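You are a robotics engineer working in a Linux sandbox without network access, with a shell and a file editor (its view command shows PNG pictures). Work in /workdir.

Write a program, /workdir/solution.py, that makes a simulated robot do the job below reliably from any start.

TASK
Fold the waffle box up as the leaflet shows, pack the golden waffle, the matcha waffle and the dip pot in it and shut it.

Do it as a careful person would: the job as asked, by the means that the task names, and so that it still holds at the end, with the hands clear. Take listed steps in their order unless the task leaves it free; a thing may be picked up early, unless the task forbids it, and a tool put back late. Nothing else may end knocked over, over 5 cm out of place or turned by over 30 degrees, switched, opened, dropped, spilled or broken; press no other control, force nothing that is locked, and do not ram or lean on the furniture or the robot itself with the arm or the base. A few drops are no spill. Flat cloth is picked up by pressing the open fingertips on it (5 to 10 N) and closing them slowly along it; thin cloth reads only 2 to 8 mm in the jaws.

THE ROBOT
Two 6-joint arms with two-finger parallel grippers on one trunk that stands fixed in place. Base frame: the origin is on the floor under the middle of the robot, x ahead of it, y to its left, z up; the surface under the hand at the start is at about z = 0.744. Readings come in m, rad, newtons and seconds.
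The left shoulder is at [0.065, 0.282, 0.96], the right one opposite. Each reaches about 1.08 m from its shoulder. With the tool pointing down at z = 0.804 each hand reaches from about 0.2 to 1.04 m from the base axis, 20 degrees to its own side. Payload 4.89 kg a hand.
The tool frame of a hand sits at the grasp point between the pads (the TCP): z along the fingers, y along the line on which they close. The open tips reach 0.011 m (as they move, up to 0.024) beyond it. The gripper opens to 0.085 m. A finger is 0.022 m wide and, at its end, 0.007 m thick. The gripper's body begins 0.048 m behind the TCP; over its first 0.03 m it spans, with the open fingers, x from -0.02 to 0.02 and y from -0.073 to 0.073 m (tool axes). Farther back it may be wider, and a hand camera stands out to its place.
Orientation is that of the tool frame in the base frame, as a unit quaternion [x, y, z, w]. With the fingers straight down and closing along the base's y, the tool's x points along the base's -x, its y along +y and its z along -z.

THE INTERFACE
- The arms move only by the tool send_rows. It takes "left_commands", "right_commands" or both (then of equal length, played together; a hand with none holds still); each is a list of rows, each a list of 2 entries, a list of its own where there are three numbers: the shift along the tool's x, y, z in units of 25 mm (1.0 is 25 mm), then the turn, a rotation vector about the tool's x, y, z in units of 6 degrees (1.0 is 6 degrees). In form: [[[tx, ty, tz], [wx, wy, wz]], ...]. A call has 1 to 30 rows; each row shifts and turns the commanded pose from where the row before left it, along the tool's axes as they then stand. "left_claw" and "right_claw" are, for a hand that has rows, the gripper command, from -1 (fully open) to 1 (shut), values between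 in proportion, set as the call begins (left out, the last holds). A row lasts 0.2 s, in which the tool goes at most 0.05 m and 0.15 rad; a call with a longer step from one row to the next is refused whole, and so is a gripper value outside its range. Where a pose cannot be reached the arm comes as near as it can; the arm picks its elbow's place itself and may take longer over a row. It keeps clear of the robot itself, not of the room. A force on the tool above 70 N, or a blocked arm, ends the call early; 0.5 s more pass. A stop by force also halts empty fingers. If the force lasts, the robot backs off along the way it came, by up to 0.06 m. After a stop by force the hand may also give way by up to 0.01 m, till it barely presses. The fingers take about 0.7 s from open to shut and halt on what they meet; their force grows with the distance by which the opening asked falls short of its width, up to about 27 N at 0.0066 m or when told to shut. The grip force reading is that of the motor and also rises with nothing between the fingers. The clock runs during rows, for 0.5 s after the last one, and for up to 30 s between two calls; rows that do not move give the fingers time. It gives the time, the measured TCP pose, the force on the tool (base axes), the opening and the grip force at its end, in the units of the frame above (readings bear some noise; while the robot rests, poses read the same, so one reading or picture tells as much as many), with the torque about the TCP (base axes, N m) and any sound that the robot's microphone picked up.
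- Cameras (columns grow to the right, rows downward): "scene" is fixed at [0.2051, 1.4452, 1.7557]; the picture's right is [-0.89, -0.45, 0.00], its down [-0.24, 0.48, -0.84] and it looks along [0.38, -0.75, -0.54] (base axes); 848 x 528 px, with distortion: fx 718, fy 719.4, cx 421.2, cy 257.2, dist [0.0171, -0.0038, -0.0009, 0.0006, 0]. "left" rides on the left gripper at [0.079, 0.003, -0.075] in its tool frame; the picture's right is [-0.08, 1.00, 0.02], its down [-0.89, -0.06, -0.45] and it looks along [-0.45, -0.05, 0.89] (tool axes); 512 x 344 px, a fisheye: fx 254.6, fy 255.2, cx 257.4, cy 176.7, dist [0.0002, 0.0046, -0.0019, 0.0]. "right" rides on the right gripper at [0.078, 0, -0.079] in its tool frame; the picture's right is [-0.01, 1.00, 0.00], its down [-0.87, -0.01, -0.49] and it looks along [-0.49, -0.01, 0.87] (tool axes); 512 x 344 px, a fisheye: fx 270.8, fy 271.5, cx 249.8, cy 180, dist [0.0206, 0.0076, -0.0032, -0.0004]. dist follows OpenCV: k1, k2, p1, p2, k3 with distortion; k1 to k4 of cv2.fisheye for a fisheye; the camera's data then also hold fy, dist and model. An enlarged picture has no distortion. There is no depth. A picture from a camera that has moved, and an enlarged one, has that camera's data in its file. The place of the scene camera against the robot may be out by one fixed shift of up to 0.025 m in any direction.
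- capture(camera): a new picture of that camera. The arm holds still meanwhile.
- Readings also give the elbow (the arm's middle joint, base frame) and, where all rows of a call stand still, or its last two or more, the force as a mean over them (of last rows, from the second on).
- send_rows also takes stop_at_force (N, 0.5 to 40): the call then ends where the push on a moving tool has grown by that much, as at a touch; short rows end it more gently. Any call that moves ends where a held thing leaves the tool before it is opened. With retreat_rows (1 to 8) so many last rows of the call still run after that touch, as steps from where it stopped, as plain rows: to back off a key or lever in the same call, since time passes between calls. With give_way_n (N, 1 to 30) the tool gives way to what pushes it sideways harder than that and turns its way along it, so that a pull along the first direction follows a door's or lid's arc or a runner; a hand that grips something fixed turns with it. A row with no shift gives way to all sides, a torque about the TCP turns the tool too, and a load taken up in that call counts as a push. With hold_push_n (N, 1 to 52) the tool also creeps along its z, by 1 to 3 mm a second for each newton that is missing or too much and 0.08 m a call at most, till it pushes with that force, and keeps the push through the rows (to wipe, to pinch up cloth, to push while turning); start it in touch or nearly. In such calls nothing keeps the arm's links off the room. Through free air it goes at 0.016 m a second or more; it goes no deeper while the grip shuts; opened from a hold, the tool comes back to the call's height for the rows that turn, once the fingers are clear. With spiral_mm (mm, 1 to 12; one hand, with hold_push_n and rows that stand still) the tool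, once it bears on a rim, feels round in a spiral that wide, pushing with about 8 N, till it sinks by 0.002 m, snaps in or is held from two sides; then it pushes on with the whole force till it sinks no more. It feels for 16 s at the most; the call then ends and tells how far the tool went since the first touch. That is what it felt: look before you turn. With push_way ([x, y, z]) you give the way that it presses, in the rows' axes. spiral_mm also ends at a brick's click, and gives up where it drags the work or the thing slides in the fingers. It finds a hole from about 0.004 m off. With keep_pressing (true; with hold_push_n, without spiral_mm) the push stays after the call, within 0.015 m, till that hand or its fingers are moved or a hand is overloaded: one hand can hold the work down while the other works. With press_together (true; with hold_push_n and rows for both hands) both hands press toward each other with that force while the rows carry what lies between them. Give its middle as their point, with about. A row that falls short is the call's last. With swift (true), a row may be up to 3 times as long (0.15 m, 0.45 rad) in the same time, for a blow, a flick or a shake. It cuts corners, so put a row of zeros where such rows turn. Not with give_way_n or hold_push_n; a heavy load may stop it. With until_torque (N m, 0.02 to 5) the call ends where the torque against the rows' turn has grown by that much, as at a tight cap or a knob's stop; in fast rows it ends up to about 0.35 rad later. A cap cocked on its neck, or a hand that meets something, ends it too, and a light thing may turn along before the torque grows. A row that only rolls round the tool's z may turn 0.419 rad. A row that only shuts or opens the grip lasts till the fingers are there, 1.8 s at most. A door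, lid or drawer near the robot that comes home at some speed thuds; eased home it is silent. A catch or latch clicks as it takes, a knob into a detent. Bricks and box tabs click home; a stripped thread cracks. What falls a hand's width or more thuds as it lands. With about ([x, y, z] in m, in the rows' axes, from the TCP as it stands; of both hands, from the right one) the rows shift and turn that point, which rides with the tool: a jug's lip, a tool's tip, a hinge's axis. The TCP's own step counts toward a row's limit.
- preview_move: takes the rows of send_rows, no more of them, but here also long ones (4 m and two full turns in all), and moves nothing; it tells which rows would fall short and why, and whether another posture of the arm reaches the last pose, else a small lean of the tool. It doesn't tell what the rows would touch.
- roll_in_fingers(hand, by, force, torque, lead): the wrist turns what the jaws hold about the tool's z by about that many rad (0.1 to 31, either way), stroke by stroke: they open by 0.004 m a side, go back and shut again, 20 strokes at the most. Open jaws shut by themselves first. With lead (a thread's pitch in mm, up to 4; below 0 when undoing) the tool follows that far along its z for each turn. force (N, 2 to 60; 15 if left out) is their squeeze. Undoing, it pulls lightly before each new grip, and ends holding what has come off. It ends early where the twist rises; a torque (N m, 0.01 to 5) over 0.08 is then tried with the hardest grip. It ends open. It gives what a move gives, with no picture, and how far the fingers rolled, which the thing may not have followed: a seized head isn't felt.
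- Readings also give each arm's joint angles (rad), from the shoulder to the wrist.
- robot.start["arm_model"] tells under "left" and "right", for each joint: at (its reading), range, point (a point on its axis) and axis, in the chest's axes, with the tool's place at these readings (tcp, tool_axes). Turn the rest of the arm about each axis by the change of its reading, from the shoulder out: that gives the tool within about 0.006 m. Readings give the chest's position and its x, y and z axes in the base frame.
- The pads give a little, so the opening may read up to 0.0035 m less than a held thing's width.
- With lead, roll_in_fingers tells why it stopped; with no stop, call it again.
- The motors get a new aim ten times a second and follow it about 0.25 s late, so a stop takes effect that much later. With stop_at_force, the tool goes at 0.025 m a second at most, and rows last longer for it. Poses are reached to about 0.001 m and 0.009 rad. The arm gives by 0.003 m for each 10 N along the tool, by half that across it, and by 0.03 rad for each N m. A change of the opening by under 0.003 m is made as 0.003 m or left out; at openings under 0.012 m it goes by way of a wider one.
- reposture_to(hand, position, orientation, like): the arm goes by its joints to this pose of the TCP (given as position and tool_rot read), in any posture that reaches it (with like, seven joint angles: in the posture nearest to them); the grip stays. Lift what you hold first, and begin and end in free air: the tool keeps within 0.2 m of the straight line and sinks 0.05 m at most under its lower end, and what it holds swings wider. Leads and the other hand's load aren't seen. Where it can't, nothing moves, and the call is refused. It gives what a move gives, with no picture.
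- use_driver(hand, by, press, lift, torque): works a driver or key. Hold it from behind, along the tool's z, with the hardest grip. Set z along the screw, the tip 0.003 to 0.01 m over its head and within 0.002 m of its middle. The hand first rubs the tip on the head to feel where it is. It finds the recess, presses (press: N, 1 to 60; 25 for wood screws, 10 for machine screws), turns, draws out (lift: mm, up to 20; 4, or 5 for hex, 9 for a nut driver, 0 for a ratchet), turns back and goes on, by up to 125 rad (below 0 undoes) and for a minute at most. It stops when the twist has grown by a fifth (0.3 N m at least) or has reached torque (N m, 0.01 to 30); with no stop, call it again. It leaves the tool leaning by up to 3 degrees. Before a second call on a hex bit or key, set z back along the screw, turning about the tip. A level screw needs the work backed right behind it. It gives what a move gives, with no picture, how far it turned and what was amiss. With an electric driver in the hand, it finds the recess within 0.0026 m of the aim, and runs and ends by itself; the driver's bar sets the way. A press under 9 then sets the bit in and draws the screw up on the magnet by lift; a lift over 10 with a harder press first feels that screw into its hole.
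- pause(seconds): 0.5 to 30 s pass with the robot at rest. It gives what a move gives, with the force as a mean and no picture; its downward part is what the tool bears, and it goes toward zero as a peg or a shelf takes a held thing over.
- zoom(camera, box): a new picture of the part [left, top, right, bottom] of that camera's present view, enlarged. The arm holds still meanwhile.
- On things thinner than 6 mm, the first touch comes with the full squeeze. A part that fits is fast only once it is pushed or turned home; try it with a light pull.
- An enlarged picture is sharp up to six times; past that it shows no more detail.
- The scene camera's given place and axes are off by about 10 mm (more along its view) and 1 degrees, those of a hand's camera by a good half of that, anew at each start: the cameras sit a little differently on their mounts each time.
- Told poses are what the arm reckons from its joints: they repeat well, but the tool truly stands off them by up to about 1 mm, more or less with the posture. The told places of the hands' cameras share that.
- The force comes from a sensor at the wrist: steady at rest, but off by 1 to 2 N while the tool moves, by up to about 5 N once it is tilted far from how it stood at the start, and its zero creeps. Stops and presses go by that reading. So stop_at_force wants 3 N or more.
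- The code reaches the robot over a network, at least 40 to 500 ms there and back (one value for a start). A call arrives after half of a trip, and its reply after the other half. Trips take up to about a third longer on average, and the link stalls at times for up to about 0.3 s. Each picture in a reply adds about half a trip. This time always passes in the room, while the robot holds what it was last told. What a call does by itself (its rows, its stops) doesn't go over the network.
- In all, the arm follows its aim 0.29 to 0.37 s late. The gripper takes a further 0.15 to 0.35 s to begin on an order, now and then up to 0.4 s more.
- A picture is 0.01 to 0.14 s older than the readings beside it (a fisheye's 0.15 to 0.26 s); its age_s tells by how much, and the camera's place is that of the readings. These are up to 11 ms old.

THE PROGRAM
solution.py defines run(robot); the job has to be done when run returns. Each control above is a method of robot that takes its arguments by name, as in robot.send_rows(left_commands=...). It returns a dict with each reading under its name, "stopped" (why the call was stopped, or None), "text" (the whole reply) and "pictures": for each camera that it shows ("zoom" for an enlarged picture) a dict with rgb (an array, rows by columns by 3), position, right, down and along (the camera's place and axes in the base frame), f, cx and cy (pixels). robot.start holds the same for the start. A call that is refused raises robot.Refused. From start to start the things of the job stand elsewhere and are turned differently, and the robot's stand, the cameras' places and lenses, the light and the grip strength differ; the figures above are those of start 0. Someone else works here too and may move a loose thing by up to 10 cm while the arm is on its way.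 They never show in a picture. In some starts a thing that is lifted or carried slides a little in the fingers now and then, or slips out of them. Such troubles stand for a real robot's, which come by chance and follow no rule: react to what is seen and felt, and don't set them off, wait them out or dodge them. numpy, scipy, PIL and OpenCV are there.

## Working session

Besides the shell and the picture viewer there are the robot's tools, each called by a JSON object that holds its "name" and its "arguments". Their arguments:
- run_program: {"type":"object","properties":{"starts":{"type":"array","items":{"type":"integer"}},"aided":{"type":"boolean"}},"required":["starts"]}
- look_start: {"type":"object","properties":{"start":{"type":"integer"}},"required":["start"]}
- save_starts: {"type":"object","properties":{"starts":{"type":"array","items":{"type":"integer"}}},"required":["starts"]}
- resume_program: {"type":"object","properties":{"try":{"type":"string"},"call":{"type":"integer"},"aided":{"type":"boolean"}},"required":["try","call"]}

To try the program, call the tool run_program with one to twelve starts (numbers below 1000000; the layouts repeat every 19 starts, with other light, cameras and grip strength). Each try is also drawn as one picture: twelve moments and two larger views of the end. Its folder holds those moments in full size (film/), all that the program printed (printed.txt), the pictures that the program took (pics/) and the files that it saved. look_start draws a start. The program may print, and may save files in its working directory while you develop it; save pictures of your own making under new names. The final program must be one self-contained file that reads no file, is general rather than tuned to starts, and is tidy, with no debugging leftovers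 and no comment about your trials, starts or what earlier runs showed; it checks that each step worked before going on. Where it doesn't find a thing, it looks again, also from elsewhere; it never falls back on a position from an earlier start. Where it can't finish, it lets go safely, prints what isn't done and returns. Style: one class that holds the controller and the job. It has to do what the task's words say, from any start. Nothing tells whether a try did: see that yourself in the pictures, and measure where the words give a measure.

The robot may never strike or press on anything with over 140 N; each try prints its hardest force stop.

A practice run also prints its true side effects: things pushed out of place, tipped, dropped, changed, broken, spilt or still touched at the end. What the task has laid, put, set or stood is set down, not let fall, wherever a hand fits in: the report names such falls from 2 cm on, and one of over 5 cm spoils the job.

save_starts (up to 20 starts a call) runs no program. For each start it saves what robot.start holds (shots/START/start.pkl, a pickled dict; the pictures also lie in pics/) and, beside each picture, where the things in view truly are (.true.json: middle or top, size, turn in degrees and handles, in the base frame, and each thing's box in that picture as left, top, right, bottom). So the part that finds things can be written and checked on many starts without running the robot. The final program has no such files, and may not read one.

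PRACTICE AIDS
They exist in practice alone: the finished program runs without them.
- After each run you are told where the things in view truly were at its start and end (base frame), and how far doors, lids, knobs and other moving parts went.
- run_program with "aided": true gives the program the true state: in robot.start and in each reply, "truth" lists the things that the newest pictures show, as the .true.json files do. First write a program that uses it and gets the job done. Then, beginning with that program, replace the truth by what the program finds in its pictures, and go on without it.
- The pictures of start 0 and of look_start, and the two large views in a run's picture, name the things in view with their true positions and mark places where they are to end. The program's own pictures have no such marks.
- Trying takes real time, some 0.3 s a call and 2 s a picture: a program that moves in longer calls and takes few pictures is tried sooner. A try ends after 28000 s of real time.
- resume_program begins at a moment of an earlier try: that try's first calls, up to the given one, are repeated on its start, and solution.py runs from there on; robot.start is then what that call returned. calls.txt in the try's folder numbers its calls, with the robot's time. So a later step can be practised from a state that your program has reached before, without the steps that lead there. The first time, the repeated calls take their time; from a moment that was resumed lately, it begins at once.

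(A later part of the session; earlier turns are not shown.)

View /workdir/tmp/m0.png

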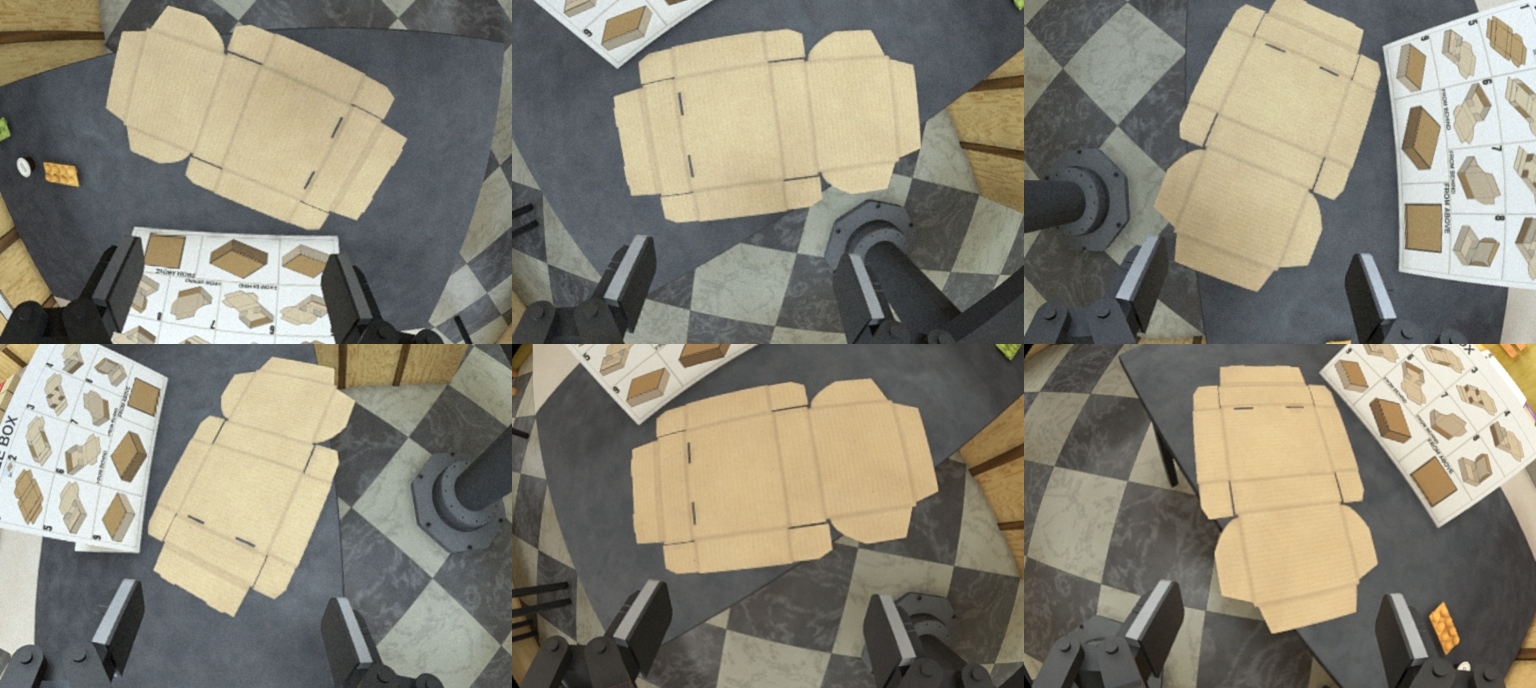

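```bash
cd /workdir && ls -la && wc -l src/*.py dev/*.py
```

```text
total 100
drwxr-xr-x 10 agent agent  4096 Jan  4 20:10 .
drwxr-xr-x 22 root  root   4096 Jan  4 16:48 ..
drwxr-xr-x  2 agent agent  4096 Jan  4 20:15 __pycache__
-rwxr-xr-x  1 agent agent   193 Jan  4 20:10 build.sh
drwxr-xr-x  2 agent agent  4096 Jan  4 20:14 dev
-rw-r--r--  1 agent agent  1390 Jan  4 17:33 dry.py
-rwxr-xr-x  1 agent agent   296 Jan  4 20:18 last.sh
drwxr-xr-x  2 agent agent  4096 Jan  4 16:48 pics
drwxr-xr-x 55 agent agent  4096 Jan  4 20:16 runs
-rw-r--r--  1 agent agent   938 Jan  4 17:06 sheet.py
drwxr-xr-x 21 agent agent  4096 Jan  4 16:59 shots
-rw-r--r--  1 agent agent 36814 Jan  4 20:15 solution.py
drwxr-xr-x  2 agent agent  4096 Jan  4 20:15 src
drwxr-xr-x  3 agent agent  4096 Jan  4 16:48 start0
drwxr-xr-x  2 agent agent  4096 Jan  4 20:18 tmp
  254 src/a_model.py
  166 src/b_motion.py
  252 src/c_vision.py
   33 src/dbg.py
  179 dev/base.py
   26 dev/e1.py
   44 dev/e2.py
   22 dev/e3.py
   34 dev/r.py
   34 dev/r_close.py
   27 dev/vis.py
   24 dev/x1.py
 1095 total
```

```bash
cd /workdir && cat src/a_model.py
```

```text
"""Fold a card waffle box, pack two waffles and a dip pot in it and shut it.

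Lengths are in mm, angles in degrees and forces in N. Poses are 4 x 4 matrices. A place is
(x, y, z, yaw). The box frame has its origin on the table under the middle of the box's floor,
with y toward the lid and z up.
"""
from itertools import product
from types import SimpleNamespace

import cv2
import numpy as np
from numpy.linalg import inv, norm
from scipy.optimize import least_squares
from scipy.spatial.transform import Rotation

X, Y, Z = np.eye(3)
DOWN = np.diag([-1.0, 1.0, -1.0])
HANDS = ('left', 'right')
OTHER = {'left': 'right', 'right': 'left'}
MIRROR = {'left': np.array([1.0, -1.0, 1.0]), 'right': np.ones(3)}
ARM_BASE = np.array([60.0, -420.0, 960.0])  # of the right arm; the left one is its mirror image
TIP = np.array([0.0, 0.0, 24.2])  # middle of the shut fingertips, in the tool frame
OPEN = 85.0
TABLE_GUESS = 744.0
REST_HEIGHT = 1160.0  # a hand at this height is above the leaflet and the counter
LEAFLET_WIDTH, LEAFLET_LENGTH, LEAFLET_SLOPE = 420.0, 304.0, 60.0
FOODS = ('golden waffle', 'matcha waffle', 'dip pot')


def cos(angle):
    return np.cos(np.radians(angle))


def sin(angle):
    return np.sin(np.radians(angle))


def vec(*values):
    return np.array(values, float)


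def unit(v):
    return v / norm(v, axis=-1, keepdims=True)


def heading(v):
    return np.degrees(np.arctan2(v[..., 1], v[..., 0]))


def wrap(angle, period=360):
    return (angle + period / 2) % period - period / 2


def turn(axis, angle):
    return Rotation.from_rotvec(unit(axis) * np.radians(angle)).as_matrix()


def rigid(position, rotation=np.eye(3)):
    pose = np.eye(4)
    pose[:3, :3], pose[:3, 3] = rotation, position
    return pose


def level(place):
    return rigid(place[:3], turn(Z, place[3]))


def apply(pose, points):
    return points @ pose[:3, :3].T + pose[:3, 3]


def tool(point, rotation, spot=TIP):
    """The tool pose that puts this spot of the tool at the point."""
    return rigid(point - rotation @ spot, rotation)


def tip_length(width):
    """How far the fingertips reach beyond the TCP at this opening."""
    return np.sqrt(57.5 ** 2 - (width / 2 - 5.7) ** 2) - 33


def blank_panels():
    """Each panel's parent and its outline on the flat blank; the first edge is its crease."""
    def both(*half):
        return [(-half[0][0], half[0][1]), *half, *[(-x, y) for x, y in half[:0:-1]]]

    panels = {
        'floor': (None, both((91.5, -76.5), (91.5, 76.5))),
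        'front wall': ('floor', both((92.6, -76.5), (92.6, -129.6))),
        'wall top': ('front wall', both((92.6, -129.6), (92.6, -136.3))),
        'inner wall': ('wall top', both((88.5, -136.3), (85.5, -187.7), (67, -187.7), (65, -190.8),
                                        (36, -190.8), (34, -187.7))),
        'back wall': ('floor', both((91, 76.5), (91, 129.7))),
        'lid': ('back wall', both((86.8, 129.7), (86.8, 272.6))),
        'flap': ('lid', both((81.3, 272.6), (69.8, 316.5))),
    }
    side = [(91.5, -73.3), (91.5, 73.3), (143.5, 73.3), (143.5, -73.3)]
    ear = [(94.2, 73.3), (142, 73.3), (142, 113.5), (132.2, 133.2), (94.2, 133.2)]
    wing = [(86.8, 265.3), (86.8, 136), (95, 137.5), (104.3, 143.2), (113, 152.8), (122, 166.5),
            (130.8, 184.5), (130.8, 248)]
    for word, sx in (('left', -1), ('right', 1)):
        panels[word + ' side'] = ('floor', side * vec(sx, 1))
        panels[word + ' front ear'] = (word + ' side', ear * vec(sx, -1))
        panels[word + ' back ear'] = (word + ' side', ear * vec(sx, 1))
        panels[word + ' wing'] = ('lid', wing * vec(sx, 1))
    made = {}
    for name, (parent, outline) in panels.items():
        corners = np.c_[outline, np.full(len(outline), 1.5)]
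        out = unit(np.cross(corners[1] - corners[0], Z))
        sense = np.sign((corners.mean(0) - corners[0]) @ out)
        rim, normals = [], []
        for a, b in zip(corners[1:], np.roll(corners, -1, 0)[1:]):
            count = int(norm(b - a) / 4.5)
            rim += [a + (b - a) * (k + 0.5) / count for k in range(count)]
            normals += [-sense * unit(np.cross(b - a, Z))] * count
        mask = cv2.fillPoly(np.zeros((700, 700), np.uint8), [np.int32(corners[:, :2] + 350.5)], 1)
        made[name] = SimpleNamespace(parent=parent, corners=corners, hinge=corners[:2].mean(0),
                                     out=sense * out, rim=np.array(rim), normals=np.array(normals),
                                     mask=mask > 0)
    return made


PANELS = blank_panels()


def panel_poses(box, angles):
    """What takes each panel from the flat blank to where it is at these fold angles."""
    poses = {None: box}
    for name, panel in PANELS.items():
        rotation = turn(np.cross(panel.out, Z), angles.get(name, 0))
        poses[name] = poses[panel.parent] @ tool(panel.hinge, rotation, panel.hinge)
    del poses[None]
    return poses


def wrist_axes(position, z):
    """Wrist centre, outward and sideways axes of the arm's plane, and the last link's axis."""
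    wrist = position - 242 * z
    v = wrist - ARM_BASE
    pan = heading(v) - np.degrees(np.arcsin(134 / np.maximum(norm(v[:, :2], axis=1), 135)))
    out = np.c_[cos(pan), sin(pan), 0 * pan]
    side = np.cross(Z, out)
    return wrist, out, side, unit(np.cross(z, side))


def stances(hand, poses):
    """Poses as (position, direction of the fingers, roll of the last joint)."""
    x, z, position = (poses[:, :3, k] * MIRROR[hand] for k in (0, 2, 3))
    back = -wrist_axes(position, z)[3]
    roll = np.degrees(np.arctan2((np.cross(back, x) * z).sum(1), (back * x).sum(1)))
    return np.c_[poses[:, :3, 3], poses[:, :3, 2], roll]


def stance_poses(hand, rows):
    z, roll = unit(rows[:, 3:6]) * MIRROR[hand], rows[:, 6:]
    back = -wrist_axes(rows[:, :3] * MIRROR[hand], z)[3]
    x, z = (back * cos(roll) + np.cross(z, back) * sin(roll)) * MIRROR[hand], z * MIRROR[hand]
    poses = np.tile(np.eye(4), (len(rows), 1, 1))
    poses[:, :3] = np.stack([x, np.cross(z, x), z, rows[:, :3]], 2)
    return poses


def arm_shape(hand, poses, width):
    """Balls round the arm at each pose (the fingers' first), and what it has to spare in reach."""
    poses = np.reshape(poses, (-1, 4, 4))
    z, position = (poses[:, :3, k] * MIRROR[hand] for k in (2, 3))
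    wrist, out, side, link = wrist_axes(position, z)
    knuckle = wrist - 100 * link
    cuff = knuckle - 127 * side
    far, high = ((cuff - ARM_BASE) * out).sum(1), cuff[:, 2] - ARM_BASE[2]
    span = np.hypot(far, high)
    rise = np.arctan2(high, far) + np.arccos(np.clip((26961 + span ** 2) / (850 * span), -1, 1))
    elbow = ARM_BASE + 425 * (np.cos(rise)[:, None] * out + np.sin(rise)[:, None] * Z) + 7 * side
    tip, half = tip_length(width), width / 2
    gripper = [((0, s * (half + 4), tip - 8), (0, s * (half + 12), tip - 36), 12, 3) for s in (-1, 1)]
    gripper += [((0, s * (half + 17), tip - 53), (0, s * (47 + half / 4), tip - 90), 17, 3) for s in (-1, 1)]
    gripper += [((0, -17, -80), (0, 17, -80), 29, 2), ((-40, 0, -112), (-40, 0, -95), 21, 2),
                ((0, 0, -112), (0, 0, -130), 40, 2), ((55, 0, -112), (82, 0, -99), 20, 2)]
    arm = [(position - 155 * z, wrist - 20 * z, 41, 5), (wrist + 10 * link, knuckle - 10 * link, 42, 5),
           (knuckle, cuff - 20 * side, 42, 6), (cuff, elbow, 43, 11),
           (elbow + 131 * side, ARM_BASE + 138 * side, 60, 8)]
    local = np.concatenate([np.linspace(a, b, n) for a, b, _, n in gripper])
    centres = [local @ poses[:, :3, :3].transpose(0, 2, 1) + poses[:, None, :3, 3]]
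    centres += [np.linspace(a, b, n, axis=1) * MIRROR[hand] for a, b, _, n in arm]
    radii = np.concatenate([[radius] * n for _, _, radius, n in gripper + arm])
    spare = np.minimum(np.minimum(810 - span, span - 200), 2 * (172 - abs(stances(hand, poses)[:, 6])))
    return SimpleNamespace(centres=np.concatenate(centres, 1), radii=radii, spare=spare)


def arm_gaps(shape, other):
    """The least distance from each pose of one arm to any pose of the other."""
    a, b = shape.centres, other.centres.reshape(-1, 3)
    squares = (a * a).sum(2)[..., None] + (b * b).sum(1) - 2 * a @ b.T
    gaps = np.sqrt(np.maximum(squares, 0)) - np.tile(other.radii, len(other.centres))
    return (gaps.min(2) - shape.radii).min(1)


def block_gaps(points, blocks):
    """The distance of each point from the nearest block, given as (pose, half sizes)."""
    gaps = np.full(points.shape[:-1], 1e3)
    for pose, half in blocks:
        beyond = abs((points - pose[:3, 3]) @ pose[:3, :3]) - half
        gaps = np.minimum(gaps, norm(np.maximum(beyond, 0), axis=-1) + np.minimum(beyond.max(-1), 0))
    return gaps


def project(lens, eye, points):
    """Pixels of points, for a camera with this lens at the pose eye."""
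    x, y, z = np.moveaxis((points - eye[:3, 3]) @ eye[:3, :3], -1, 0)
    k = lens.get('dist')
    if lens.get('model') == 'fisheye':
        radius = np.hypot(x, y) + 1e-9
        theta = np.minimum(np.arctan2(radius, z), 1.4)
        scale = theta * np.polyval([k[3], k[2], k[1], k[0], 1], theta ** 2) / radius
        u, v = x * scale, y * scale
    else:
        u, v = (np.clip(c / np.maximum(z, 1), -1.5, 1.5) for c in (x, y))
        if k is not None:
            r2 = u * u + v * v
            scale = np.polyval([k[4], k[1], k[0], 1], r2)
            u, v = (u * scale + 2 * k[2] * u * v + k[3] * (r2 + 2 * u * u),
                    v * scale + 2 * k[3] * u * v + k[2] * (r2 + 2 * v * v))
    return np.stack([lens['f'] * u + lens['cx'], lens.get('fy', lens['f']) * v + lens['cy']], -1)


def sample(image, pixels):
    """The image's values between its pixels."""
    grid = np.float32(pixels).reshape(-1, pixels.shape[-2], 2)
    values = cv2.remap(image, grid, None, cv2.INTER_LINEAR, borderMode=cv2.BORDER_REPLICATE)
    return values.reshape(pixels.shape[:-1] + image.shape[2:])


class WaffleBoxJob:
    """The controller and the job. A step that goes wrong raises RuntimeError."""

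    def __init__(self, robot):
        self.robot = robot
        self.reply = robot.start
        self.aim = {hand: self.pose(hand) for hand in HANDS}
        self.grip = {hand: self.width(hand) for hand in HANDS}
        self.tare = {hand: np.zeros(3) for hand in HANDS}
        self.lens, self.mount = {}, {}
        self.trim = {camera: np.eye(4) for camera in HANDS + ('scene',)}
        self.place = vec(0, 0, TABLE_GUESS, 0)
        self.angles = {}
        self.corner = None  # the table's front right corner, with x into the table
        self.leaflet = None  # the middle of the leaflet's lower edge, with x to its back
        self.foods = {}
        self.holder = None  # the hand that holds the box down, and its pose in the box frame

    @property
    def box(self):
        return level(self.place)
```

```bash
cd /workdir && cat src/b_motion.py
```

```text
    # ------------------------------------------------------------------ moving

    def pose(self, hand):
        rotation = Rotation.from_quat(self.reply[hand + '_tool_rot']).as_matrix()
        return rigid(1000 * np.array(self.reply[hand + '_position']), rotation)

    def width(self, hand):
        return 1000 * self.reply[hand + '_gripper_width']

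    def force(self, hand):
        """The force on the tool since it was last in free air, in the box's axes."""
        return (self.reply[hand + '_ft_force'] - self.tare[hand]) @ self.box[:3, :3]

    def spot(self, hand, spot=TIP):
        """Where a spot of the tool is, in the box frame."""
        return apply(inv(self.box) @ self.pose(hand), spot)

    def move(self, paths, step=40, grip=None, wait=1, **options):
        """Take the hands together through their lists of poses. Returns why they stopped, if so."""
        self.grip.update(grip or {})
        tracks = {hand: [self.aim[hand]] for hand in paths}
        for goals in zip(*paths.values()):
            legs = [inv(track[-1]) @ goal for track, goal in zip(tracks.values(), goals)]
            legs = [(leg[:3, 3], Rotation.from_matrix(leg[:3, :3]).as_rotvec()) for leg in legs]
            count = 1 + int(max(max(norm(shift) / step, norm(spin) / 0.14) for shift, spin in legs))
            for track, (shift, spin) in zip(tracks.values(), legs):
                track += [track[-1] @ rigid(shift * t, Rotation.from_rotvec(spin * t).as_matrix())
                          for t in np.arange(1, count + 1) / count]
        for track in tracks.values():
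            track += track[-1:] * wait
        for first in range(0, len(track) - 1, 30):
            call = dict(options)
            for hand in tracks:
                part = tracks[hand][first:first + 31]
                rows = [inv(a) @ b for a, b in zip(part, part[1:])]
                call[hand + '_commands'] = [
                    [np.round(row[:3, 3] / 25, 7).tolist(),
                     np.round(Rotation.from_matrix(row[:3, :3]).as_rotvec(degrees=True) / 6, 7).tolist()]
                    for row in rows]
                if first == 0 and hand in (grip or {}):
                    call[hand + '_claw'] = float(np.clip(1 - 2 * grip[hand] / OPEN, -1, 1))
            self.reply = self.robot.send_rows(**call)
            self.heard_log()  #dbg
            stopped = self.reply['stopped'] or ('out of reach' if 'short by' in self.reply['text'] else None)
            for hand in tracks:
                self.aim[hand] = self.pose(hand) if stopped else tracks[hand][first:first + 31][-1]
            if stopped:
                return stopped
        return None

    def run_path(self, hand, path, width=None, **options):
        """Take one hand through poses in the box frame."""
        grip = None if width is None else {hand: width}
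        stopped = self.move({hand: [self.box @ pose for pose in path]}, grip=grip, **options)
        if stopped:
            raise RuntimeError(f'the {hand} arm stopped: {stopped}')

    def nudge(self, hand, shift, **options):
        self.run_path(hand, [rigid(shift) @ inv(self.box) @ self.aim[hand]], **options)

    def set_grip(self, hand, width):
        self.move({hand: [self.aim[hand]]}, grip={hand: width}, wait=4)

    def pause(self, seconds):
        self.reply = self.robot.pause(seconds=seconds)

    def room_blocks(self):
        """Table, leaflet, counter and its shelf; until these are found, all as low as the leaflet."""
        if self.leaflet is None:
            return [(rigid((1300, 0, self.place[2])), vec(1000, 3000, LEAFLET_LENGTH * sin(LEAFLET_SLOPE)))]
        sheet = level(self.leaflet) @ rigid(0, turn(Y, -LEAFLET_SLOPE)) @ rigid(X * LEAFLET_LENGTH / 2)
        return [(rigid((0, 0, self.place[2] - 500)), vec(3000, 3000, 500)),
                (sheet, vec(LEAFLET_LENGTH, LEAFLET_WIDTH, 0) / 2 + 6),
                (level(self.corner) @ rigid((0, -500, 0)), vec(3000, 500, 370)),
                (level(self.corner) @ rigid((0, -500, 260)), vec(3000, 550, 110))]

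    def card_blocks(self, **changes):
        poses = panel_poses(self.box, {**self.angles, **changes})
        return [(poses[name] @ rigid((panel.corners.min(0) + panel.corners.max(0)) / 2),
                 np.ptp(panel.corners, axis=0) / 2 + 1.5 * Z) for name, panel in PANELS.items()]

    def food_blocks(self, but=None):
        return [(level(food.place) @ rigid(Z * food.size[2] / 2), food.size / 2)
                for name, food in self.foods.items() if name != but]

    def shape(self, hand):
        return arm_shape(hand, self.pose(hand), self.width(hand))

    @staticmethod
    def clearance(shape, blocks, other=None, skip=0):
        """Room to spare at each pose of an arm, not counting its first balls (skip)."""
        gaps = (block_gaps(shape.centres[:, skip:], blocks) - shape.radii[skip:]).min(1)
        if other is not None:
            gaps = np.minimum(gaps, arm_gaps(shape, other))
        return np.minimum(gaps, shape.spare)

    def route(self, hand, goal, width):
        """Poses on a free way to the goal, and the most by which they lack clearance."""
        start, end, rest = stances(hand, np.array([self.aim[hand], goal, self.rest_pose(hand)]))
        blocks = self.room_blocks() + self.card_blocks() + self.food_blocks()
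        other = self.shape(OTHER[hand])
        random = np.random.default_rng(0)

        def raised(stance, height):
            return np.r_[stance[:2], max(stance[2], self.place[2] + height), stance[3:]]

        def ways():
            for height in (0, 120, 180, 250, 320):
                yield start, raised(start, height), raised(end, height), end
            for _ in range(120):
                via = random.dirichlet((1, 1, 1)) @ np.array([start, end, rest])
                via += random.normal(size=7) * (60, 60, 40, 0.25, 0.25, 0, 30)
                heights = random.uniform(60, 280, 3)
                yield start, raised(start, heights[0]), raised(via, heights[1]), raised(end, heights[2]), end

        best = None
        for way in ways():
            rows = [start]
            for a, b in zip(way, way[1:]):
                steps = norm(b[:3] - a[:3]) / 38, norm(b[3:6] - a[3:6]) / 0.12, abs(b[6] - a[6]) / 7
                if max(steps) > 0:
                    rows += [*np.linspace(a, b, int(max(steps)) + 2)[1:], b]
            poses = stance_poses(hand, np.array(rows))
            gaps = self.clearance(arm_shape(hand, poses, width), blocks, other)
            count = np.arange(len(gaps))
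            wanted = np.minimum(15, np.minimum(gaps[0] + 2 * count, gaps[-1] + 2 * count[::-1]))
            lack = (wanted - gaps).max()
            if best is None or lack < best[1]:
                best = poses, lack
            if lack < 2:
                break
        return best

    def travel(self, hand, goal, width=None):
        """Go through free air to a pose in the base frame."""
        width = self.grip[hand] if width is None else width
        if width < self.grip[hand]:
            self.set_grip(hand, width)
        poses, lack = self.route(hand, goal, width)
        self.note('travel', hand, len(poses), 'lack %.1f' % lack) if lack > 2 else 0  #dbg
        if lack > 11:
            raise RuntimeError(f'the {hand} arm has no free way')
        stopped = self.move({hand: poses}, grip={hand: width}, wait=2)
        if stopped:
            raise RuntimeError(f'the {hand} arm stopped: {stopped}')
        if norm(self.pose(hand)[:3, 3] - goal[:3, 3]) > 3.5:
            self.note('resync', hand, self.pose(hand)[:3, 3] - goal[:3, 3])  #dbg
            self.aim[hand] = self.pose(hand)
            self.move({hand: [goal]}, wait=2)
        self.tare[hand] = np.array(self.reply[hand + '_ft_force'])

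    def rest_pose(self, hand):
        """A pose near the arm's base, swung as far from the box as the room allows."""
        base = ARM_BASE * MIRROR[hand]
        poses = []
        for swing in range(50 if hand == 'left' or self.corner is not None else 0, -30, -10):
            rotation = turn(Z, heading(self.place[:3] - base) - swing * MIRROR[hand][1])
            poses.append(rigid(base + rotation @ vec(420, 0, REST_HEIGHT - base[2]), rotation @ DOWN))
        gaps = self.clearance(arm_shape(hand, poses, OPEN), self.room_blocks())
        return poses[np.argmax(np.minimum(gaps, 60))]

    def park(self, hand):
        goal = self.rest_pose(hand)
        if norm(self.aim[hand][:3, 3] - goal[:3, 3]) > 30:
            self.travel(hand, goal)
```

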